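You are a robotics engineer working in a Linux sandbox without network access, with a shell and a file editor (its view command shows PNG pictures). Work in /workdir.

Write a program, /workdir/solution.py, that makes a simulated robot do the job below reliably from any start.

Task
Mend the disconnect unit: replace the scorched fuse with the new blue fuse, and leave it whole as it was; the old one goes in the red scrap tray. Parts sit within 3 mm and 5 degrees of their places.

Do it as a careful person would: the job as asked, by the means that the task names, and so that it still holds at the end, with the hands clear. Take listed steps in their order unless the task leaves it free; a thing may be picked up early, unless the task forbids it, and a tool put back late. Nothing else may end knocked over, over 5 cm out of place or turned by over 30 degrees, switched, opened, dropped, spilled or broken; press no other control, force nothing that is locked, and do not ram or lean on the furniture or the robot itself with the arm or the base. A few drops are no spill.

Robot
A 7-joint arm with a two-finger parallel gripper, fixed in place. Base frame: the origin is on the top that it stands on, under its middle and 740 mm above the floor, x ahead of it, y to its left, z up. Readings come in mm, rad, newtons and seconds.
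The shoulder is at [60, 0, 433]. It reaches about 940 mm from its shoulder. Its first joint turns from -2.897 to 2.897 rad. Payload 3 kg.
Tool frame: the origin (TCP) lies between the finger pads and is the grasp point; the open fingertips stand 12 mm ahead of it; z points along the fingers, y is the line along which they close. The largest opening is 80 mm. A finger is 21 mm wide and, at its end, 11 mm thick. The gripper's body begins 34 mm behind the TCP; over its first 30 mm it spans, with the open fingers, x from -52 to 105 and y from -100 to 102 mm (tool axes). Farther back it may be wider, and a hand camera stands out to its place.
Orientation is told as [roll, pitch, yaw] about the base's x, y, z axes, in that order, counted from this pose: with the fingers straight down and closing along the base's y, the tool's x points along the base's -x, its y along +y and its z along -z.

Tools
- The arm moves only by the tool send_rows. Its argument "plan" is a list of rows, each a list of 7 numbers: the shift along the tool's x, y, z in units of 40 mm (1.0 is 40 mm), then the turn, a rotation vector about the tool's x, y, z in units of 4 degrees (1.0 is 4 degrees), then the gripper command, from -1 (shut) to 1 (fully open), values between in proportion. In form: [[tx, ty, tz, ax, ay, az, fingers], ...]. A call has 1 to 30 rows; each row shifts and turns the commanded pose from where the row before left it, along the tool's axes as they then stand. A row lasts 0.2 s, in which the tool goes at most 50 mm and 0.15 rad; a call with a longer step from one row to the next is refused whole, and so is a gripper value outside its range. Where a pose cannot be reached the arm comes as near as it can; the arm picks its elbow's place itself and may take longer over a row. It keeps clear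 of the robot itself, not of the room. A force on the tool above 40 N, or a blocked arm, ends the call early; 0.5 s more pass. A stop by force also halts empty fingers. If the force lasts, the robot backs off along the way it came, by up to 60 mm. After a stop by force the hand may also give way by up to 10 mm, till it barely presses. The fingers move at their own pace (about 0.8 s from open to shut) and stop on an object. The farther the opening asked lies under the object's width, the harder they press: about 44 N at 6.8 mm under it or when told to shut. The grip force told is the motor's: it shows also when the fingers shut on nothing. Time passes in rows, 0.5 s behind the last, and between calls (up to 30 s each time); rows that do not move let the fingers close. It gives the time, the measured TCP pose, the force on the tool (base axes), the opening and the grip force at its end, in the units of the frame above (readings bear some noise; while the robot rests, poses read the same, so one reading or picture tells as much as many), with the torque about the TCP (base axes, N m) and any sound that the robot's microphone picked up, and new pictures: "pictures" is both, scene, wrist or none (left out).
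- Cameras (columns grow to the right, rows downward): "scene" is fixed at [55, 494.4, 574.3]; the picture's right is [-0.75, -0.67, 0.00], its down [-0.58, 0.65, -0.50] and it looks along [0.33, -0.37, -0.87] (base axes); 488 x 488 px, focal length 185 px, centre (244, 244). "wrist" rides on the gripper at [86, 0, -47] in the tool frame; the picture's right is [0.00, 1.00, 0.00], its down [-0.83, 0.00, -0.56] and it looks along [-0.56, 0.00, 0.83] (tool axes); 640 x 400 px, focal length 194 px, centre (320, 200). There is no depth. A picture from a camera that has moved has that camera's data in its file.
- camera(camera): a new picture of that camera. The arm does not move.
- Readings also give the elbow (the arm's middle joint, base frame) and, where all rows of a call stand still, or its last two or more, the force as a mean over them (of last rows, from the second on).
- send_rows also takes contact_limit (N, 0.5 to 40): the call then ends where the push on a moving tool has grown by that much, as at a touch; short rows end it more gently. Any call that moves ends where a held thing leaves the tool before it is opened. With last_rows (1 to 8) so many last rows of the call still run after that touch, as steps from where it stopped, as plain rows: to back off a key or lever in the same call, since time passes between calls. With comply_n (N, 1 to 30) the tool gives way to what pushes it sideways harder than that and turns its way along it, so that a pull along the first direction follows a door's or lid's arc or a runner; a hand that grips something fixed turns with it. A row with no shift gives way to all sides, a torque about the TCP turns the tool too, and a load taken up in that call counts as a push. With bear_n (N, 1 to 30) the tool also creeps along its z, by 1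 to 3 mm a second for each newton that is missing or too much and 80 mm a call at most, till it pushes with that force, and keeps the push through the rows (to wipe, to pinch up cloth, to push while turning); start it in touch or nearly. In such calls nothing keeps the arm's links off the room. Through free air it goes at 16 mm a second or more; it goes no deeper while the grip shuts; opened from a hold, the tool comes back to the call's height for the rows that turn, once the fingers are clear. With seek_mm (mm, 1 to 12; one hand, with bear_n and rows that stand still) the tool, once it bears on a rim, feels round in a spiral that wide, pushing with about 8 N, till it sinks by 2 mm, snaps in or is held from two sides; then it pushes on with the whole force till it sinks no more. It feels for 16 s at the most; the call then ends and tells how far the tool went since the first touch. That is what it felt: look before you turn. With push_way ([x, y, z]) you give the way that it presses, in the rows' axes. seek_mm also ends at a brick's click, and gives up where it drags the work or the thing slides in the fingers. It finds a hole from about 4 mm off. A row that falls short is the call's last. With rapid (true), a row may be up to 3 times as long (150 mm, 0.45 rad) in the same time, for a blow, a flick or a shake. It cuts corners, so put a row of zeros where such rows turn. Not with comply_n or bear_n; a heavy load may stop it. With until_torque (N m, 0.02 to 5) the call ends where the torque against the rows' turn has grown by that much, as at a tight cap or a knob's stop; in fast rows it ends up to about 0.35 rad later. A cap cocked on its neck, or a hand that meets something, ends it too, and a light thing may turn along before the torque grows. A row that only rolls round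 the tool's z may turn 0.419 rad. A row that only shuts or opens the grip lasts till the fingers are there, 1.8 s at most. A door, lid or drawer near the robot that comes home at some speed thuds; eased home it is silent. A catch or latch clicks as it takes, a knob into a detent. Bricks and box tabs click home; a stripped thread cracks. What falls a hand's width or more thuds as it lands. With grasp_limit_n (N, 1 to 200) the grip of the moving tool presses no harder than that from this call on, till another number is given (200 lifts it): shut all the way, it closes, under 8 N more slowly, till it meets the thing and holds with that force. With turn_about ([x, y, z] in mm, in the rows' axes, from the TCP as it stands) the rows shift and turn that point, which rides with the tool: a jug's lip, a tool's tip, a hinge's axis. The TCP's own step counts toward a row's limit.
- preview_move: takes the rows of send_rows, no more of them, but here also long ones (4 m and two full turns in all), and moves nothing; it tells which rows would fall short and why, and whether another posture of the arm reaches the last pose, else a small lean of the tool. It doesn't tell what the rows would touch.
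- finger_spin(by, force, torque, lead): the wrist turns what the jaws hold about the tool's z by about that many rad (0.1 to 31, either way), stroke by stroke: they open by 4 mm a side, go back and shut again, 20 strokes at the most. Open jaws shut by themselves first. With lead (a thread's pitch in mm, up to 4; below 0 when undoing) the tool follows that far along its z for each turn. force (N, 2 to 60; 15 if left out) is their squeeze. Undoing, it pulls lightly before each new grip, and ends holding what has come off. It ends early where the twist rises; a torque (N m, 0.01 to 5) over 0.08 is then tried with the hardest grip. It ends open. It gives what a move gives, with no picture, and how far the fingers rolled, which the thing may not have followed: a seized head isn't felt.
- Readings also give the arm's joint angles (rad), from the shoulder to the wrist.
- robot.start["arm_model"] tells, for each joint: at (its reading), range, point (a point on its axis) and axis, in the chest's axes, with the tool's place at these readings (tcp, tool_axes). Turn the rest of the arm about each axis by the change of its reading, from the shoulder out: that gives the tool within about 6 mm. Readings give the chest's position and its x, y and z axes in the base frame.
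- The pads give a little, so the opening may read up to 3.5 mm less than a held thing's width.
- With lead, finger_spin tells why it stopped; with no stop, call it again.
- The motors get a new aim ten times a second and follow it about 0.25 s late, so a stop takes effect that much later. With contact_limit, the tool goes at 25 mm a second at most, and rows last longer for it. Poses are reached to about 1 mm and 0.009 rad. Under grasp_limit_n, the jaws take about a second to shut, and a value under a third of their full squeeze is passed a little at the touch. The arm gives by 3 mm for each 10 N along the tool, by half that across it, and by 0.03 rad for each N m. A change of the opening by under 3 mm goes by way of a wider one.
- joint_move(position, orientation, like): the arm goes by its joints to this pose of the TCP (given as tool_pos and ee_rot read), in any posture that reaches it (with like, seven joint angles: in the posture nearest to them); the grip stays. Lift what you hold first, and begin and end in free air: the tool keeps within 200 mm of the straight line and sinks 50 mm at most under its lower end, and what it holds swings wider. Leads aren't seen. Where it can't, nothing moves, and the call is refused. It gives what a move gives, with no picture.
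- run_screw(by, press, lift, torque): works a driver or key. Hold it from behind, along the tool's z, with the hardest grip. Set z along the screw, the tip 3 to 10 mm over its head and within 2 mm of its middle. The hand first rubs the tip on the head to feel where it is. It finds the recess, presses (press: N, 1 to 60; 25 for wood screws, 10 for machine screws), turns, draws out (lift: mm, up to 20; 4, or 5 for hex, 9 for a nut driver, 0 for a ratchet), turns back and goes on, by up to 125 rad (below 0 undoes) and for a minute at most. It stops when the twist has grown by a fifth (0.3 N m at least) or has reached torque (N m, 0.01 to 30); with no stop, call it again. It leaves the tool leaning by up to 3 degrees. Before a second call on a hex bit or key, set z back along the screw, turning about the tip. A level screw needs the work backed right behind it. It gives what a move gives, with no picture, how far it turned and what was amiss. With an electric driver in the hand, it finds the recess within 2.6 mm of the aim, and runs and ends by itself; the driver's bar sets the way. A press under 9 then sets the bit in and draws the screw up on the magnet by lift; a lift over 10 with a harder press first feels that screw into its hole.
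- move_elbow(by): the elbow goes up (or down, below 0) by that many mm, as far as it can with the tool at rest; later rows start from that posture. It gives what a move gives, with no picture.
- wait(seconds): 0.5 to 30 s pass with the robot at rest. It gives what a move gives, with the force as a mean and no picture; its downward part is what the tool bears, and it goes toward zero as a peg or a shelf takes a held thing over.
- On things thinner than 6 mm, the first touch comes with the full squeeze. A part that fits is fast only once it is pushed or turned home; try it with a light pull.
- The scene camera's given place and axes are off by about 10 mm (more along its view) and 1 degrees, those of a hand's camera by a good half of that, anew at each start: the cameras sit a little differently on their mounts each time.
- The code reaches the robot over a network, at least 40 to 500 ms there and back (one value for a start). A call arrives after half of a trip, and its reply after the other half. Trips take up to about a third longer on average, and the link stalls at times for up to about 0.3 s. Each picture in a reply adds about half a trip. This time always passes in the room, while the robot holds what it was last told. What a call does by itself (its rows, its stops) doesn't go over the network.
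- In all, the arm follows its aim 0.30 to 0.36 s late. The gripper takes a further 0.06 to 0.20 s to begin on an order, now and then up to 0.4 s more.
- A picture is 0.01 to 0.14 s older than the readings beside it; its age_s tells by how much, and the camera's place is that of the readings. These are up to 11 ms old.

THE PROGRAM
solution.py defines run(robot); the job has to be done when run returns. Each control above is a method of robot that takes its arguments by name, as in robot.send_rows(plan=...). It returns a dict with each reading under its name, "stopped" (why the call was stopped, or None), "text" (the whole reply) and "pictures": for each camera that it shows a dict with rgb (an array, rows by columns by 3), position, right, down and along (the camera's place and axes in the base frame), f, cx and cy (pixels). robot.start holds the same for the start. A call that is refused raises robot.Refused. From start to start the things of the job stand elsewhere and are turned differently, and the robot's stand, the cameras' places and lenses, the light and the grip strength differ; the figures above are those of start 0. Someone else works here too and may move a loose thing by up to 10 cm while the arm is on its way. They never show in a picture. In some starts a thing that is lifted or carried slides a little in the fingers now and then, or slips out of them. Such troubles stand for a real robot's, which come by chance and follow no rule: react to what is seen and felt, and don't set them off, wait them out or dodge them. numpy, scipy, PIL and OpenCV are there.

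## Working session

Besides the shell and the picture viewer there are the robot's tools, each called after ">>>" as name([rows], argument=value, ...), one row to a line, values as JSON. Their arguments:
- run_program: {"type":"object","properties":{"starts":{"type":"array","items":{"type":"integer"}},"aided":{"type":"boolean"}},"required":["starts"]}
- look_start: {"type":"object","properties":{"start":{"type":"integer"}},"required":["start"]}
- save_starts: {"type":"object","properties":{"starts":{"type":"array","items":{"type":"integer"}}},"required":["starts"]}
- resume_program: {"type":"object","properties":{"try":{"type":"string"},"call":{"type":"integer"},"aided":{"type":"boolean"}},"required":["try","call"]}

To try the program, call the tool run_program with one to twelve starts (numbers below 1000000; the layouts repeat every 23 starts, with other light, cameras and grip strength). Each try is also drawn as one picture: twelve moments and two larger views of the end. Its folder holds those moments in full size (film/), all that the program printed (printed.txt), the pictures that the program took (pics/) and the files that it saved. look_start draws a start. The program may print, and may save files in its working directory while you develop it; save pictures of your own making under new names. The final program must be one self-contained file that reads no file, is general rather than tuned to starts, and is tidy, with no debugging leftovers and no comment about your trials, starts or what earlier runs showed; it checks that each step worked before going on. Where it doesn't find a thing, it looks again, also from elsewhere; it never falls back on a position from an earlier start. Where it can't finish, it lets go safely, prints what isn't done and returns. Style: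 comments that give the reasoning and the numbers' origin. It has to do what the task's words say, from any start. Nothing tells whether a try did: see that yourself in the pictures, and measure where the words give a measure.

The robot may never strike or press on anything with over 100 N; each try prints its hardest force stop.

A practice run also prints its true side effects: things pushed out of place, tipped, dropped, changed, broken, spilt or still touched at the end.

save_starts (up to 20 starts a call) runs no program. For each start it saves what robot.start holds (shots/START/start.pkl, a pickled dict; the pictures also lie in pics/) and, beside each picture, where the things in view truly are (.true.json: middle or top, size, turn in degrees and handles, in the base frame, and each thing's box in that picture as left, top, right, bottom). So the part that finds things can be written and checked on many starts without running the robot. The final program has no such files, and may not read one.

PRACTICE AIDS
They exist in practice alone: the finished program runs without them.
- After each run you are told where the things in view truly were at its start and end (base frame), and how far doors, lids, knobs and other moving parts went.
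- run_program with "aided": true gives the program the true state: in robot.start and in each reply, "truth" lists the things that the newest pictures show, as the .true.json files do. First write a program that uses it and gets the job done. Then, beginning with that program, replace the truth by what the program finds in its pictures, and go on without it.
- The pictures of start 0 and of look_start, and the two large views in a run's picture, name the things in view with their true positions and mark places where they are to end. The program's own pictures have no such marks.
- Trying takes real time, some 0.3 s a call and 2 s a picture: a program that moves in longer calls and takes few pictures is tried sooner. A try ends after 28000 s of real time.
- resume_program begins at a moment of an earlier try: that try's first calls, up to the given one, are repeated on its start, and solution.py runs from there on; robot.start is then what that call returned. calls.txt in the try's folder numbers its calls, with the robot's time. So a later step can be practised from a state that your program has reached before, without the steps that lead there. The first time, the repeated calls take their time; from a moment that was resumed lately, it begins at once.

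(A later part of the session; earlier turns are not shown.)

```bash
cd /workdir; cat src/30_sight.py src/40_parts.py
```

```text
# --------------------------------------------------------------------- sight

CAMERA = pose((86, 0, -47), turn((0, -0.597, 0)) @ turn(UP * np.pi / 2))   # as specified, in the tool frame
# Each paint's range of hues in degrees and its least tint.  Green and blue may
# be paler: print covers much of the fuses' bands, and the table is beige.
PAINTS = {"red": (-15, 10, 0.13), "orange": (10, 32, 0.13), "yellow": (34, 68, 0.13),
          "green": (70, 175, 0.035), "blue": (185, 265, 0.04), "soot": (10, 50, 0.12)}
PALM = box((-52, 25), 105, (-85, -34))      # the part of the hand that shows in the picture
LEVEL = (10, 10, 0, 0, 0, 0.1)      # slack of a thing that stands on something flat,
ANY_WAY = (10, 10, 10, 0.2, 0.2, 0.2)   # and of one that has fallen


def finger_blocks(opening):
    """The two fingers in the tool frame; they thicken towards the hand."""
    half = opening / 2
    return [box(10.5, sorted((side * half, side * (half + thick))), z)
            for side in (1, -1) for thick, z in ((13.5, (-7, 12)), (19.5, (-15, -7)), (27, (-34, -15)))]


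@functools.lru_cache(64)
def finger_points(opening):
    return np.concatenate([filling(block, 6) for block in finger_blocks(opening)])


def sample(image, pixels):
    where = (pixels - 0.5).astype(np.float32).reshape(-1, pixels.shape[-2], 2)
    values = cv2.remap(image, where, None, cv2.INTER_LINEAR, borderMode=cv2.BORDER_REPLICATE)
    return values.reshape(pixels.shape[:-1] + image.shape[2:])


class View:
    """A picture of the hand camera."""

    def __init__(self, arm, picture):
        self.arm, self.tool, self.width = arm, arm.tool, arm.width
        self.rgb = (picture["rgb"] * arm.gains).astype(np.float32)
        self.f, self.centre = picture["f"], np.array([picture["cx"], picture["cy"]])
        # Shares of red, green and blue do not change with the shading; the
        # added 10 keeps the grain of dark pixels from counting as colour.
        self.shares = (self.rgb + 10) / (self.rgb + 10).sum(-1, keepdims=True)
        self.tints = {}

    def camera(self, mount=None):
        mount = self.arm.mount if mount is None else mount
        return self.tool @ pose(mount[:3]) @ CAMERA @ pose(axes=turn(mount[3:]))

    def pixels(self, points, mount=None):
        local = apply(inverse(self.camera(mount)), points)
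        return self.centre + self.f * local[..., :2] / np.maximum(local[..., 2:], 1)

    def onto(self, pixels, z):
        """Where the pixels' rays meet a level plane."""
        camera = self.camera()
        rays = np.c_[(pixels - self.centre) / self.f, np.ones(len(pixels))] @ camera[:3, :3].T
        return camera[:3, 3] + rays * (z - camera[2, 3]) / np.minimum(rays[:, 2:], -0.01)

    def sees(self, points, solids=(), margin=1):
        """Inside the picture, and hidden by neither the hand nor one of these solids."""
        pixels = self.pixels(points)
        seen = ((pixels > 3) & (pixels < np.array(self.rgb.shape[1::-1]) - 3)).all(-1)
        for place, blocks in [(self.tool, finger_blocks(self.width + 1) + [PALM]), *solids]:
            eye, local = apply(inverse(place), self.camera()[:3, 3]), apply(inverse(place), points)
            for block in blocks:
                seen &= ~crosses(block + [[-margin], [margin]], eye, local)
        return seen

    def colour_at(self, points):
        """The typical colour of the points that show, with green as 1."""
        colours = sample(self.rgb, self.pixels(points))[self.sees(points)] + 1
        return np.median(colours / colours[:, 1:2], axis=0)

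    def tint(self, paint):
        """How much of a paint each pixel shows, with the print on it filled in:
        about 0.3 on the parts, under 0.07 on the table and on greys."""
        if paint not in self.tints:
            way = np.cos(np.radians(np.mean(PAINTS[paint][:2]) - np.array([0, 120, 240])))
            tint = self.soot() if paint == "soot" else self.shares @ way
            self.tints[paint] = cv2.morphologyEx(tint.astype(np.float32), cv2.MORPH_CLOSE,
                                                 cv2.getStructuringElement(cv2.MORPH_ELLIPSE, (7, 7)))
        return self.tints[paint]

    def soot(self):
        """Soot is darker than the table, browner than the housing and duller than
        copper and tray: the log of its red over its blue lies at 0.35 to 0.65."""
        red, green, blue = np.log(np.moveaxis(cv2.GaussianBlur(self.rgb, (0, 0), 0.8) + 3, -1, 0))
        bright = np.log(np.percentile(self.rgb[..., 0], 85))
        soot = np.min([(red - blue - 0.2) / 0.15, (0.85 - red + blue) / 0.15, (green - blue - 0.05) / 0.1,
                       (bright - red - 0.5) / 0.3], axis=0)
        return 0.3 * cv2.morphologyEx(np.clip(soot, 0, 1), cv2.MORPH_OPEN, np.ones((3, 3), np.uint8))

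    def painted(self, paint):
        return (self.tint(paint) > PAINTS[paint][2]).astype(np.float32)

    def mask(self, paint):
        low, high, least = PAINTS[paint]
        mask = self.tint(paint) > least
        if paint != "soot":
            hue = cv2.cvtColor(self.rgb, cv2.COLOR_RGB2HSV)[..., 0]
            mask &= ((hue - low) % 360 < high - low) & (np.ptp(self.shares, axis=2) > 0.8 * least)
        return cv2.morphologyEx(mask.astype(np.uint8), cv2.MORPH_CLOSE, np.ones((5, 5), np.uint8))

    def patches(self, paint, z):
        """Middle and area of each patch of a paint, taken to lie at height z."""
        for rim in cv2.findContours(self.mask(paint), cv2.RETR_EXTERNAL, cv2.CHAIN_APPROX_SIMPLE)[0]:
            hull = cv2.convexHull(rim)[:, 0] + 0.5
            moments = cv2.moments(self.onto(hull, z)[:, :2].astype(np.float32))
            if cv2.contourArea(rim) > 15 and moments["m00"] > 0:
                yield np.array([moments["m10"], moments["m01"]]) / moments["m00"], moments["m00"]


class Shape:
    """Boxes with their paints.  The outline of a painted box is looked for as
    a drop in that paint, that of an "any" box as any change of colour; a box
    without paint only hides the others.  The shape is first spotted by a patch
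    of `paint` of about `area` mm^2 round the point `anchor`."""

    def __init__(self, paint, anchor, area, spacing, *parts):
        self.paint, self.anchor, self.area, self.parts = paint, np.array(anchor, float), area, parts
        rims = []
        for index, (block, colour) in enumerate(parts):
            for along in range(3) if colour else ():
                a, b = (along + 1) % 3, (along + 2) % 3
                count = int((block[1, along] - block[0, along]) / spacing)
                for i, j, k in itertools.product((0, 1), (0, 1), range(count)):
                    point = block[0] + (block[1] - block[0]) * (k + 0.5) / count
                    point[a], point[b] = block[i, a], block[j, b]
                    rims.append((index, colour, point, block.mean(0), np.eye(3)[along],
                                 np.eye(3)[a] * (2 * i - 1), np.eye(3)[b] * (2 * j - 1)))
        self.owner, self.paints, self.points, self.middles, self.tangents, self.face_a, self.face_b = map(np.array, zip(*rims))
        # Points on the faces that carry the main paint, each with its normal times its share of the area.
        skin = []
        for (block, colour), axis, side in itertools.product(parts, range(3), (0, 1)):
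            normal, size = np.eye(3)[axis], np.delete(np.ptp(block, axis=0), axis)
            if colour == paint and size.min() > 3:
                points = filling(np.where(normal, block[side], block + np.c_[[0.8, -0.8]] * spacing), 3.5 * spacing)
                skin += [(point, (2 * side - 1) * normal * size.prod() / len(points)) for point in points]
        self.skin, self.facing = map(np.array, zip(*skin))

    def outline(self, view, place):
        """Indices of the rim points that should show as outline in a view."""
        eye = apply(inverse(place), view.camera()[:3, 3])
        sight = self.points - eye
        rim = np.flatnonzero(((sight * self.face_a).sum(1) < 0) != ((sight * self.face_b).sum(1) < 0))
        shown = view.sees(apply(place, self.points[rim]))
        for index, (block, paint) in enumerate(self.parts):
            hidden = crosses(block, eye, eye + 0.99 * sight[rim])
            # A rim does not show against the same paint, unless that lies behind an unpainted box.
            if paint in PAINTS and not any(crosses(other, eye, block.mean(0)) for other, bare in self.parts if not bare):
                hidden |= (self.paints[rim] == paint) & crosses(block + [[-0.5], [0.5]], eye, eye + 9 * sight[rim])
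            shown &= ~hidden | (self.owner[rim] == index)
        return rim[shown]

    def edges(self, view, place, reach):
        """Match the outline with the picture's edges within `reach` pixels.
        Gives the matched model points, their pixels and normals, and how many
        points were to be seen."""
        rim = self.outline(view, place)
        if not len(rim):
            return np.zeros((0, 3)), np.zeros((0, 2)), np.zeros((0, 2)), 0
        points = self.points[rim]
        at, ahead, middle = view.pixels(apply(place, [points, points + self.tangents[rim], self.middles[rim]]))
        along = (ahead - at) / (np.linalg.norm(ahead - at, axis=1, keepdims=True) + 1e-9)
        normal = along[:, ::-1] * (1, -1)
        normal *= np.sign(((at - middle) * normal).sum(1, keepdims=True))
        steps = np.arange(-reach - 1.5, reach + 1.51, 0.5)
        lines = np.array([(at + k * along)[:, None] + steps[:, None] * normal[:, None] for k in (-1, 0, 1)])
        # Steps across two pixels, scaled so that 1 is just above the grain.
        profile = sample(view.rgb, lines).mean(0)
        step = np.linalg.norm(profile[:, :-4] - profile[:, 4:], axis=2) / 10
        for paint in PAINTS.keys() & set(self.paints[rim]):
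            profile = sample(view.tint(paint), lines).mean(0)
            step = np.where(self.paints[rim, None] == paint, (profile[:, :-4] - profile[:, 4:]) / 0.05, step)
        rows, best = np.arange(len(at)), step[:, 1:-1].argmax(1) + 1
        before, peak, after = (step[rows, best + k] for k in (-1, 0, 1))
        offset = steps[best + 2] + 0.25 * (after - before) / np.maximum(2 * peak - before - after, 1e-6)
        found = (peak > 1) & (peak >= before) & (peak >= after)
        return points[found], (at + offset[:, None] * normal)[found], normal[found], len(rim)

    def support(self, views, place, reach=1.0):
        """The share of the outline that lies on edges."""
        matches = [self.edges(view, place, reach) for view in views]
        return sum(len(match[0]) for match in matches) / max(sum(match[3] for match in matches), 25)

    def cover(self, view, places):
        """Where the painted points are at each of many poses, and how many pixels each covers."""
        points = self.skin @ places[:, :3, :3].swapaxes(1, 2) + places[:, None, :3, 3]
        eyes = (inverse(places) @ view.camera()[:, 3])[:, None, :3]
        depth = np.maximum(apply(inverse(view.camera()), points)[..., 2], 10)
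        pixels = np.maximum(((eyes - self.skin) * self.facing).sum(-1), 0) * view.f**2 / depth**3
        for block, _ in self.parts:
            pixels *= ~crosses(block, eyes, 0.999 * self.skin + 0.001 * eyes)
        return points, pixels

    def merit(self, views, place):
        """The support, lessened where over a fifth of the painted faces lacks its paint."""
        shown = painted = 0
        for view in views:
            points, pixels = self.cover(view, place[None])
            pixels = pixels * view.sees(points)
            shown += pixels.sum()
            painted += (pixels * sample(view.painted(self.paint), view.pixels(points))).sum()
        return self.support(views, place) * min(painted / max(0.8 * shown, 1), 1)

    def is_gone(self, view, place, reach, solids):
        """Whether a fair length of the outline should show past the solids, and under half of it does."""
        shown, matched = (view.sees(apply(place, points), solids).sum() for points in
                          (self.points[self.outline(view, place)], self.edges(view, place, reach)[0]))
        return shown > 25 and matched < shown / 2

    def fit(self, views, guess, slack=LEVEL, reaches=(4, 2, 1.5), mount_slack=(0,) * 6, last_at=None):
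        """The pose that lays the outline on the pictures' edges.  `slack` tells
        how far the guess may be off along and about its own axes, `mount_slack`
        the same for the camera's mount, which is then corrected too.  `last_at`
        gives the last view a pose of its own for the first matching."""
        arm, spread = views[0].arm, np.r_[slack, mount_slack]
        free, x, mount = np.flatnonzero(spread), np.zeros(np.count_nonzero(spread)), arm.mount

        def state(x):
            change = np.zeros(12)
            change[free] = x * spread[free]
            return guess @ pose(change[:3], turn(change[3:6])), mount + change[6:]

        def misses(x):
            place, mounted = state(x)
            return np.concatenate([((view.pixels(apply(place, points), mounted) - at) * normal).sum(1)
                                   for view, (points, at, normal, _) in zip(views, matches)])

        for reach in reaches:
            places = [state(x)[0]] * len(views)
            if last_at is not None:
                places[-1], last_at = last_at, None
            matches = [self.edges(view, place, reach) for view, place in zip(views, places)]
            # Gauss-Newton steps; matches far off the rest count little.
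            for _ in range(5 if any(len(match[0]) for match in matches) else 0):
                miss = misses(x)
                slopes = np.array([misses(x + 1e-3 * e) - miss for e in np.eye(len(x))]) / 1e-3
                weighted = slopes / (1 + (miss / max(reach / 4, 2 * np.median(np.abs(miss)))) ** 2)
                x = x - np.linalg.solve(weighted @ slopes.T + 0.1 * np.eye(len(x)), weighted @ miss + 0.1 * x)
            arm.mount = state(x)[1]
        return state(x)[0]

    def best_fit(self, views, guesses, slack):
        """The best pose from these guesses, and its merit.  A fit may catch on
        the next of several parallel edges, so it is also tried from a little aside."""
        best = None, 0
        for _ in range(3):
            places = [self.fit(views, guess, slack, (6, 3, 2, 1.5)) for guess in guesses]
            before, best = best[1], max([best] + [(place, self.merit(views, place)) for place in places],
                                        key=lambda found: found[1])
            if not max(before + 0.03, 0.25) < best[1] < 0.85:
                break
            guesses = [best[0] @ pose(step * np.eye(3)[axis]) for axis in np.flatnonzero(slack[:3]) for step in (3, -3, 8, -8)]
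        return best

    def find(self, views, z, where, slack=LEVEL):
        """The best pose at height z and its merit; (None, 0) if there is no
        fitting patch at a place that `where` accepts."""
        guesses = []
        size = np.linalg.norm(self.points - self.anchor, axis=1).max()
        for view in views:
            for middle, area in view.patches(self.paint, z + self.anchor[2]):
                sight = view.camera()[:3, 3] - np.r_[middle, z + self.anchor[2]]
                distance = np.linalg.norm(sight)
                if not (0.4 < area / self.area < 3.5 and sight[2] > 0.45 * distance and where(np.r_[middle, z])):
                    continue
                # Neighbouring guesses lie about 5 pixels apart at the far end.
                yaws = np.arange(0, 2 * np.pi, min(5 * distance / (size * view.f), 0.17))
                turned = [flat(*middle, z, yaw) @ flat(*-self.anchor[:2]) for yaw in yaws]
                guesses += sorted(turned, key=lambda guess: -self.support([view], guess, 4))[:6]
        return self.best_fit(views, guesses, slack)

    def spots(self, views):
        """Points at which the rays through fitting patches of two views meet."""
        rays = [(view.camera()[:3, 3], np.r_[middle, 30] - view.camera()[:3, 3]) for view in views
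                for middle, area in view.patches(self.paint, 30) if 0.25 < area / self.area < 4]
        spots = []
        for (a, way_a), (b, way_b) in itertools.combinations(rays, 2):
            if np.linalg.norm(a - b) > 30:
                along_a, along_b = np.linalg.lstsq(np.c_[way_a, -way_b], b - a, rcond=None)[0]
                spots.append((a + along_a * way_a, b + along_b * way_b))
        spots = [(a + b) / 2 for a, b in sorted(spots, key=lambda ends: np.linalg.norm(ends[0] - ends[1]))
                 if np.linalg.norm(a - b) < 15 and -10 < a[2] < 120]
        return [spot for k, spot in enumerate(spots) if all(np.linalg.norm(spot - other) > 12 for other in spots[:k])]

    def find_fallen(self, views, where, attitudes):
        """Like `find`, for a thing that may lie in any way and on anything."""
        guesses = []
        for spot in list(filter(where, self.spots(views)))[:3]:
            turned = np.array([pose(spot - axes @ self.anchor, axes) for axes in attitudes])
            covers = [self.cover(view, turned) for view in views]
            # The spot is the middle of the paint that shows, which depends on the attitude.
            weights = sum(pixels / (pixels.sum(1, keepdims=True) + 1) for _, pixels in covers)[..., None] + 1e-9
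            shifts = spot - (weights * covers[0][0]).sum(1) / weights.sum(1)
            turned[:, :3, 3] += shifts
            # Paint met counts for an attitude, and paint missed against it.
            scores = sum((pixels * (2 * sample(view.painted(self.paint), view.pixels(points + shifts[:, None])) - 1)).sum(1)
                         for view, (points, pixels) in zip(views, covers))
            likely = turned[np.argsort(-scores)[:150]]
            guesses += sorted(likely, key=lambda guess: -self.support(views, guess, 4))[:8]
        return self.best_fit(views, guesses, ANY_WAY)

# --------------------------------------------------------------------- parts
# Sizes were measured in pictures of the parts.  A part's frame lies in the
# middle of its underside, x along its length.  The unit's frame lies on the
# table under the lid's middle: x towards the plug, y towards the leaflet.

# Attitudes to try for a small fallen part, which looks the same from either end, and for the lid.
TUMBLED = Rotation.from_euler("xyz", list(itertools.product(
    range(0, 360, 18), range(-72, 91, 18), range(0, 180, 15))), degrees=True).as_matrix()
ASKEW = Rotation.from_euler("xyz", list(itertools.product(
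    (0, -15, 15, -30, 30), (0, -8, 8, -16, 16), range(0, 360, 5))), degrees=True).as_matrix()


class Part:
    """`body` is the boxes it fills; the first is gripped to mount it.  `seat`
    is its pose in the unit, which it enters `entry` mm higher."""

    def __init__(self, name, shape, body, seat=None, entry=0):
        self.name, self.shape, self.body, self.seat, self.entry = name, shape, body, seat, entry
        self.points = np.concatenate([filling(block, 10) for block in body])
        self.middle = UP * self.points[:, 2].max() / 2
        # Its usual pose in the tool frame: the fingertips 20 mm under its top.
        self.usual_hold = pose(2 * self.middle - UP * 8, FINGERS_DOWN)

    def underside(self, place):
        return apply(place, self.points)[:, 2].min()

    def righting(self, in_hand):
        """How far the hand has to lean to hold it upright, and how much of that may
        be left to its own weight: 70 % of the angle at which it would topple."""
        base, way = self.points[self.points[:, 2] == 0, :2], in_hand[2, :2]
        return lean_of(-in_hand), 0.7 * np.arctan2((base @ way).max(), self.middle[2] * np.linalg.norm(way))

    def at_rest(self, place):
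        """As it comes to lie on the table: on the side that is lowest."""
        place = squared(place, np.abs(place[2, :3]).argmax(), UP, self.middle)
        return flat(z=-self.underside(place)) @ place

    def find_fallen(self, views, where):
        """Its pose however it lies, or None.  Of poses that fit about as well, one flat on the table
        and upright is the likelier; all four long sides are tried, since a fuse's are nearly alike."""
        free, best = self.shape.find_fallen(views, where, ASKEW if self is LID else TUMBLED)
        if best < 0.3:
            return None
        fits = [(flat(z=max(-self.underside(free), 0)) @ free, best)]
        for quarter in range(4):
            guess = self.at_rest(free @ pose(self.middle, turn((quarter * np.pi / 2, 0, 0))) @ pose(-self.middle))
            vertical = np.abs(guess[2, :3]) > 0.5
            resting, merit = self.shape.best_fit(views, [guess], np.r_[10 * ~vertical, 0.1 * vertical])
            if merit > 0.45:
                fits.append((resting, 1.1 * (max(merit, best) if apart(resting, free) < 5 else merit)))
        place, merit = max(fits, key=lambda found: found[1] * (1 + 0.1 * found[0][2, 2]))
        return place if merit > 0.5 else None


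def walled(x, y, floor, top):
    """An open box with walls of 4 mm."""
    return [box(x, y, (0, floor)), box(x, (y - 4, y), (0, top)), box(x, (-y, 4 - y), (0, top)),
            box((x - 4, x), y, (0, top)), box((-x, 4 - x), y, (0, top))]


def fuse(name, paint):
    """A body between two end plates with blades.  New ones are white with a
    coloured band over top and sides; the scorched one is sooty all over."""
    body, plates = box(22.5, 13, (0, 30)), box(25, 12, (2, 28.5))
    ends = [box(sorted((inner * end, outer * end)), y, z)
            for inner, outer, y, z in ((25, 44.7, 2, (7, 20)), (22.5, 25, 12, (2, 28.5))) for end in (1, -1)]
    band = [(box(14.5, 12.8, (30, 30)), paint), *[(box(14.5, (y, y), (6.5, 30)), paint) for y in (13, -13)],
            (box(22.5, 12.5, (0, 29.5)), None)]
    painted, area = ([(body, paint)], 1500) if paint == "soot" else (band, 900)
    shape = Shape(paint, (0, 0, 22), area, 2, *painted, *[(block, "any") for block in ends])
    return Part(name, shape, [body, plates] + ends[:2], flat(-40, 0, 16), entry=11)


LID = Part("lid", Shape("yellow", (-68, 36, 10), 1320, 5,
                        (box(110, 60, (10, 10)), "any"),
                        (box((-100, 20), (-48, -28), (10, 10)), "any"),      # the white label
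                        (box((-98, -38), (25, 47), (10, 10)), "yellow"),     # the warning label
                        (box((-35, 25), 7, (10, 34)), None),                 # the handle
                        (box((44, 96), (-41, -9), (10, 17)), None),          # the plug or its hole
                        (box((48, 92), (-32, -18), (17, 42)), None)),
           [box((-35, 25), 7, (10, 34)), box(110, 60, (0, 10))], flat(0, 0, 44), entry=6)
LID_GREY = np.array([1.034, 1, 0.982])      # as an average camera sees it
PLUG = Part("service plug", Shape("orange", (0, 0, 29), 1900, 2.5,
                                  (box(26, 16, (16, 21)), "orange"),         # the flange
                                  (box(21.5, 6.7, (21, 45.3)), "orange"),    # the handle
                                  (box(20, 11, (0, 16)), None)),             # the black foot
            [box(22, 7, (21, 46)), box(26, 16, (16, 21)), box(20, 11, (0, 16))], flat(70, -25, 40), entry=14)
TRAY = Part("scrap tray", Shape("red", (0, 0, 22), 16000, 8, (box(79, 49, (1, 34)), "red")), walled(80, 50, 4, 35))
NEW_FUSE, OLD_FUSE = fuse("blue fuse", "blue"), fuse("scorched fuse", "soot")
SPARES = fuse("green fuse", "green"), fuse("yellow fuse", "yellow")

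HOUSING = walled(110, 60, 11, 50) + [
    box(135, 12, (0, 9)),                                           # screw tabs
    box((-62, -18), 13, (0, 16)),                                   # the fuse's bed
    box((-91, -68), 7, (0, 37)), box((-12, 11), 7, (0, 37)),        # its clips
    box((45, 95), (-41, -9), (0, 42)), box((42, 78), (7, 43), (0, 44))]     # the plug's socket and a can
# The camera's pole, the plate that the robot stands on and its column, in the base frame.
POLE = box((-200, -130), (130, 200), (100, 1000))
STAND = [POLE, box((-195, 152), (-140, 212), (0, 102)), box((-90, 140), 90, (100, 500))]
# Palm and camera in the tool frame: the specified box, less the corners that
# were felt to be free by touching the table with the hand leaned.
HAND = np.concatenate([filling(block, 17) for block in (
    box(40, 102, (-34, -34)), box(52, 102, (-85, -44)), box((68, 91), 50, (-43, -43)), box((68, 105), 50, (-85, -59)))])
```

```bash
cd /workdir; cat src/50_bench.py src/55_plans.py
```

```text
# --------------------------------------------------------------------- bench

class Bench:
    """What stands where: the known parts as boxes, and a chart in the unit's
    frame of how far each spot is from anything else that isn't bare table."""

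    CELL = 4.0
    CORNER = np.array([-600.0, -220.0])
    GRID = np.stack(np.meshgrid(np.arange(-600, 600, CELL), np.arange(-220, 520, CELL), 0, indexing="ij"), -1)[:, :, 0]

    def __init__(self, unit):
        self.unit = unit
        self.places = {part: unit @ part.seat for part in (OLD_FUSE, LID, PLUG)}
        self.seated = set(self.places)
        self.last = {}          # the last known poses of missing parts,
        self.fallen = set()     # and those of them that may lie in any way
        self.bumps = []         # tool positions at which the arm was stopped
        self.leaflet = None

    def forget(self, part):
        """Give up a part's place, and tell which it was."""
        self.seated.discard(part)
        if part in self.places:
            self.last[part] = self.places.pop(part)
        return self.last.get(part)

    def lose(self, part, place):
        """A part has got out of control at this place."""
        self.forget(part)
        self.last[part] = place
        self.fallen.add(part)

    def record(self, part, place):
        """All but the lid look the same from either end, and are taken to lie much as before."""
        ends = [place] if part is LID else [place, place @ flat(yaw=np.pi)]
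        self.places[part] = min(ends, key=lambda end: angle_between(end, self.last.get(part, place)))
        self.fallen.discard(part)

    def solids(self, skip=None):
        return [(np.eye(4), STAND), (self.unit, HOUSING)] + [
            (place, part.body) for part, place in self.places.items() if part is not skip]

    def covers(self, point):
        """Whether a point lies on the part of the table that the job can use."""
        return -220 < apply(inverse(self.unit), point)[1] < 420 and polar(point)[0] < 900

    def is_vacant(self, point):
        """Whether a lost part could be there: over the table, and in no known thing."""
        return self.covers(point) and min(self.known_gap(point), self.rear_gap(point[None])[0]) > 3

    def update(self, views, parts):
        """Find these parts anew, upright on the table."""
        def beside_unit(point):
            u, v, _ = apply(inverse(self.unit), point)
            return self.covers(point) and (abs(u) > 112 or abs(v) > 66)

        for part in parts:
            self.forget(part)
            place, merit = part.shape.find(views, 0, beside_unit)
            if merit > (0.3 if part is TRAY else 0.5):
                self.record(part, place)

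    def chart(self, views):
        cells = apply(self.unit, self.GRID)
        u, v = self.GRID[..., 0], self.GRID[..., 1]
        near = (np.abs(u) < 400) & (np.abs(v - 40) < 180)
        bare, strange = np.zeros((2,) + u.shape, bool)
        for view in views:
            seen = view.sees(cells, self.solids(), margin=5)
            # The table is smooth, and even in shadow its share of blue is within
            # 0.01 of that round the unit; paper and floor have 0.015 more.
            colours = sample(cv2.GaussianBlur(view.rgb, (0, 0), 1.2), view.pixels(cells)) + 2
            red, green, blue = np.moveaxis(colours / colours.sum(-1, keepdims=True), -1, 0)
            alike = np.all([np.abs(tinge - np.median(tinge[seen & near])) < limit
                            for tinge, limit in ((blue - green, 0.01), (red - green, 0.02))], axis=0)
            smooth = ndimage.gaussian_gradient_magnitude(np.log(colours.sum(-1)), 0.7) < 0.08
            table = ndimage.binary_opening(alike & smooth & seen, np.ones((3, 3)))
            bare |= ndimage.binary_propagation(table & near, mask=table)
            strange |= seen & ~alike
        # The blurred rims of known things are nothing strange.
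        strange = ndimage.binary_opening(strange & ~bare & (self.known_gap(cells) > 12), np.ones((2, 2)))
        # With lid and tray accounted for, anything over 60 mm wide behind the unit is the leaflet.
        if self.leaflet is None or {LID, TRAY} <= self.places.keys():
            wide = ndimage.binary_opening(ndimage.binary_closing(strange, np.ones((5, 5))) & (v > 100), np.ones((15, 15)))
            self.leaflet = np.logical_or.accumulate(ndimage.binary_dilation(wide, iterations=5, mask=strange), axis=1)
        bare = ndimage.binary_closing(bare, np.ones((3, 3))) & ~self.leaflet
        self.front_edge = np.percentile(v[bare & (np.abs(u) < 300)], 1)
        self.bare_within, self.strange_within, self.leaflet_within = (
            ndimage.distance_transform_edt(mask) * self.CELL for mask in (bare, ~strange, ~self.leaflet))

    def charted(self, chart, spots):
        return ndimage.map_coordinates(chart, np.moveaxis(spots - self.CORNER, -1, 0) / self.CELL, order=1, mode="nearest")

    def rear_gap(self, points):
        """Distance from the wall, which may begin where the chart ends, and from the
        leaflet.  That is 265 mm high and leans back by 27 degrees; 20 are counted on."""
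        local = apply(inverse(self.unit), points)
        z = local[..., 2]
        leaflet = np.maximum(self.charted(self.leaflet_within, local[..., :2] - z[..., None] * (0, 0.36)), z - 275)
        return np.minimum(leaflet, self.GRID[0, -1, 1] - local[..., 1])

    def known_gap(self, points, skip=None):
        gaps = []
        for place, blocks in self.solids(skip):
            local = apply(inverse(place), points)
            gaps += [distance_to(block, local) for block in blocks]
        return np.min(gaps, axis=0)

    def gap(self, points, skip=None):
        """How far the points are from everything but the table top.  Small
        unknown things count as high as a fuse or the tray."""
        local = apply(inverse(self.unit), points)
        strange = np.maximum(self.charted(self.strange_within, local[..., :2]), local[..., 2] - 35)
        return np.min([strange, self.rear_gap(points), self.known_gap(points, skip)], axis=0)

    def room(self, aim, opening, load=np.zeros((0, 3)), skip=None):
        """The least gap round fingers, hand, load, flange and forearm at a pose."""
        hand = apply(aim.matrix, np.concatenate([HAND, finger_points(opening)]))
        if hand[:, 2].min() < 0 or not aim.reachable() or any(np.linalg.norm(aim.position - bump) < 40 for bump in self.bumps):
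            return -np.inf
        # Flange and forearm count as balls of 65 mm.  The forearm can meet only leaflet, wall and pole.
        gaps = self.gap(np.r_[apply(aim.matrix, [(0, 0, -140), (0, 0, -207)]), hand, apply(aim.matrix, load)], skip)
        arm = aim.posture()
        forearm = np.array([arm.wrist + share * (arm.elbow - arm.wrist) for share in (0, 0.2, 0.4)])
        balls = np.r_[gaps[:2], self.rear_gap(forearm), distance_to(POLE, forearm)]
        return min(gaps[2:].min(), balls.min() - 65, hand[:, 2].min() + 1)

    def least_under(self, chart, outline, yaw):
        """The least value of a chart under the hull of some points, for each place of them."""
        kernel = np.zeros((81, 81), np.uint8)
        cells = np.round(apply(flat(yaw=yaw), outline)[:, 1::-1] / self.CELL + 40).astype(np.int32)
        return cv2.erode(chart.astype(np.float32), cv2.fillConvexPoly(kernel, cv2.convexHull(cells), 1))

    def parking(self, part, keep_free, preferred_yaw, hand):
        """Poses on bare table for a part, the best first: near its seat, little turned, with
        room round it, in easy reach, too far from the edge to roll off, and away from the
        pole, which cramps the wrist.  `hand` is the hand's points in the part's frame."""
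        cells = apply(self.unit, self.GRID)
        gap = self.gap(cells + UP * 5)
        free = np.min([gap, self.bare_within + 4] + [distance_to(block, apply(inverse(place), cells + UP * 5))
                                                     for place, block in keep_free], axis=0)
        radius = polar(np.moveaxis(cells, -1, 0))[0]
        site = (np.linalg.norm(self.GRID - part.seat[:3, 3], axis=-1) + 2 * np.maximum(np.abs(radius - 500) - 160, 0)
                + 3 * np.maximum(self.front_edge + 130 - self.GRID[..., 1], 0)
                + 8 * np.maximum(300 - distance_to(POLE, cells + UP * 100), 0))
        # Its footprint with the open fingers beside it, and what of the hand is lower than a fuse.
        footprint = filling(box(*np.maximum(part.points.max(0)[:2], 32), 0), 300)
        low_hand = np.r_[footprint, hand[hand[:, 2] < 30]]
        options = []
        for swing in np.radians(np.arange(-165, 181, 15)):
            yaw = preferred_yaw + swing
            margin = self.least_under(free, footprint, yaw)
            cost = site + 60 * abs(swing) - 10 * np.minimum(margin, 28)
            good = (margin > 6) & (self.least_under(gap, low_hand, yaw) > 2) & (radius > 270) & (radius < 780)
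            options += [(cost[i, j], *self.GRID[i, j, :2], yaw) for i, j in np.argwhere(good[::3, ::3]) * 3]
        options.sort()
        # The best ones, and an even sample of the rest.
        options = options[:500] + options[500::1 + len(options) // 1500]
        return [self.unit @ flat(u, v, 0, yaw) for _, u, v, yaw in options]

# --------------------------------------------------------------------- plans

LOOK = 90.0     # from this far above its grip a whole part is in the picture
LEANS = (0, -0.2, 0.2, -0.45, 0.45, -0.6, 0.6, -0.9)    # of the hand at a grasp, about the line of closing
Grasp = namedtuple("Grasp", "cost tool block axis bite spare roll")
# Ways to give in where room is short, the cheapest first: gripping off the middle,
# less deep than 20 mm, with less than 18 mm of spare opening, or with the hand rolled.
CONCESSIONS = sorted((abs(along) / 2 + (20 - bite) + (18 - spare) / 2 + 60 * abs(roll), along, bite, spare, roll)
                     for along, bite, spare, roll in itertools.product((0, -5, 5, -11, 11), (20, 14, 9), (18, 10, 5), (0, -0.2, 0.2))
                     if spare > 5 or not roll)


def can_right(part, in_hand):
    """Whether a held part can be stood up.  Just over the table, the hand can lean
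    1.05 rad away from its camera, 0.75 towards it and little sideways."""
    needed, spare = part.righting(in_hand)
    return needed - spare < (0.3 if abs(in_hand[1, 2]) > 0.4 else 1.05 if in_hand[0, 2] > 0 else 0.75)


def grasps(bench, part, place):
    """The ways to grip any box of a part across a level axis, the best first."""
    def conceding(cost, tool, block, axis):
        length, _, height = (block[1] - block[0]) @ np.abs(place[:3, :3].T @ tool[:3, :3])
        for extra, along, bite, spare, roll in CONCESSIONS:
            if abs(along) < length / 2:     # the fingertips stand 12 mm ahead of the tool's origin
                yield Grasp(cost + extra, tool @ pose((along, 0, bite - 12 - height / 2)), block, axis, bite, spare, roll)

    def fits(grasp):
        """The hand stays over the table, and the fingers shut without meeting the part's other boxes."""
        fingers = np.concatenate([finger_points(width_of(grasp) + spare) for spare in (grasp.spare, 3)])
        return (apply(aim_of(grasp).matrix, np.r_[HAND, fingers])[:, 2].min() + 1 > grasp.spare / 5 and
                all(distance_to(block, apply(inverse(place) @ grasp.tool, fingers)).min() > 1 for block in part.body))

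    ways = []
    for block, axis, side, lean in itertools.product(part.body, range(3), (1, -1), LEANS):
        across, width = side * place[:3, axis], np.ptp(block[:, axis])
        if abs(across[2]) > 0.5 or width > OPEN - 18:
            continue
        x = np.cross(UP, across) / np.linalg.norm(across[:2])
        tool = pose(apply(place, block.mean(0)), np.c_[x, across, np.cross(x, across)] @ turn((0, lean, 0)))
        cost = 10 * abs(lean) + abs(Aim.within_stops(tool).yaw - heading(bench.unit))
        cost += 20 * (block is not part.body[0] or axis != 1) + 10 * (width < 10)
        if part is not OLD_FUSE:        # the others have to end upright, lid and plug also the same way round
            in_hand = inverse(tool) @ place
            cost += 30 * lean_of(-in_hand) if can_right(part, in_hand) else 120
            cost += 20 * (axis == 1 and side < 0 and part is not NEW_FUSE)
        ways.append(conceding(cost, tool, block, axis))
    return filter(fits, heapq.merge(*ways, key=lambda grasp: grasp.cost))


def aim_of(grasp):
    return Aim.within_stops(grasp.tool @ pose(axes=turn((grasp.roll, 0, 0))))


def width_of(grasp):
    return np.ptp(grasp.block[:, grasp.axis])


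def has_room(bench, part, grasp):
    """Whether the hand gets to a grasp, touching nothing else."""
    aim, opening = aim_of(grasp), width_of(grasp) + grasp.spare
    return all(bench.room(aim.back(way).eased() if way else aim, opening, skip=part) > grasp.spare / 5
               for way in (0, 35, LOOK))


def will_have_room(bench, part, grasp, moved):
    """The same once the part has been moved, should it land up to 5 mm off."""
    return all(has_room(bench, part, grasp._replace(tool=flat(*off) @ moved @ grasp.tool))
               for off in ((5, 0), (-5, 0), (0, 5), (0, -5)))


def lowered(part, in_hand, aim, spot):
    """The aim shifted till the held part stands on a spot."""
    place = aim.matrix @ in_hand
    return aim.shifted(spot - np.r_[apply(place, part.middle)[:2], part.underside(place)])


def plan_parking(bench, part, in_hand, opening, keep_free):
    """Where to put a part down on the table, and how it will lie there.  A fallen part
    is stood up by leaning the hand.  If it is not held so that this can be done, it
    is laid where there is room to take it so, after a quarter turn if upside down."""
    needed, spare = part.righting(in_hand)
    leans = [max(needed - left, 0) for left in (0, spare / 2, spare) if can_right(part, in_hand) and needed - left < 1.2]
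    yaw = -Aim.of(inverse(in_hand), 0).yaw      # the part's, with the hand square to the unit
    origin = bench.unit @ flat(yaw=yaw)
    for lean in leans + [0.9] * bool(needed > 2.4) + [0]:
        # How it goes at the origin; any other place only shifts and turns all of this.
        aim = Aim.within_stops(origin @ inverse(in_hand))
        tool = lowered(part, in_hand, aim._replace(tilt=aim.tilt * lean / max(needed, 1e-6)), origin[:3, 3]).matrix
        lying = tool @ in_hand if lean == 0 and needed > spare else part.at_rest(tool @ in_hand)
        ways = list(itertools.islice(grasps(bench, part, lying), 8))
        hand = np.concatenate([apply(inverse(origin) @ each, HAND) for each in [tool] + [way.tool for way in ways[:1]]])
        fair = []
        # The best grasp should be open for taking it again, or else one of the next.
        for place in bench.parking(part, keep_free, yaw, hand) if hand[:, 2].min() > 2 else ():
            moved = place @ inverse(origin)
            aim = Aim.within_stops(moved @ tool)
            if bench.room(aim, opening) > 4 and bench.room(aim.back(LOOK).eased(), opening) > 10:
                if any(will_have_room(bench, part, grasp, moved) for grasp in ways[:1]):
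                    return aim, moved @ lying
                fair.append((aim, moved))
        for aim, moved in fair:
            if any(will_have_room(bench, part, grasp, moved) for grasp in ways[1:]):
                return aim, moved @ lying
        if fair and lean == 0:
            return fair[0][0], fair[0][1] @ lying
    raise Trouble(f"there is no room on the table for the {part.name}")


def plan_scrapping(bench, in_hand, opening):
    """Where to let the fuse go in the tray.  Best is the middle of its floor,
    but the leaflet or the robot's stand may be in the hand's way."""
    tilts = [np.zeros(3)] + [turn(UP * way) @ (lean, 0, 0) for lean in (0.15, 0.3) for way in np.arange(0, 6.2, np.pi / 4)]
    options = itertools.product((0, np.pi), (0, -12, 12, -24, 24), (0, -10, 10), (0, 10, 20), tilts)
    lengthwise = heading(bench.places[TRAY]) - heading(FINGERS_DOWN @ in_hand[:3, :3])

    def aim_at(half_turn, along, across, height, tilt):
        spot = apply(bench.places[TRAY], (along, across, 4 + height))
        return lowered(OLD_FUSE, in_hand, Aim.within_stops(Aim(spot, lengthwise + half_turn, tilt).matrix), spot)

    def cost(option):
        half_turn, along, across, height, tilt = option
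        swing = abs(wrap(lengthwise + half_turn - heading(bench.unit)))
        return swing + abs(along) / 4 + abs(across) / 3 + height + 25 * np.linalg.norm(tilt)

    for option in sorted(options, key=cost):
        aim = aim_at(*option)
        if bench.room(aim, opening) > 4 and bench.room(aim.back(LOOK).eased(), opening) > 10:
            return aim
    raise Trouble("there is no room for the hand at the scrap tray")
```

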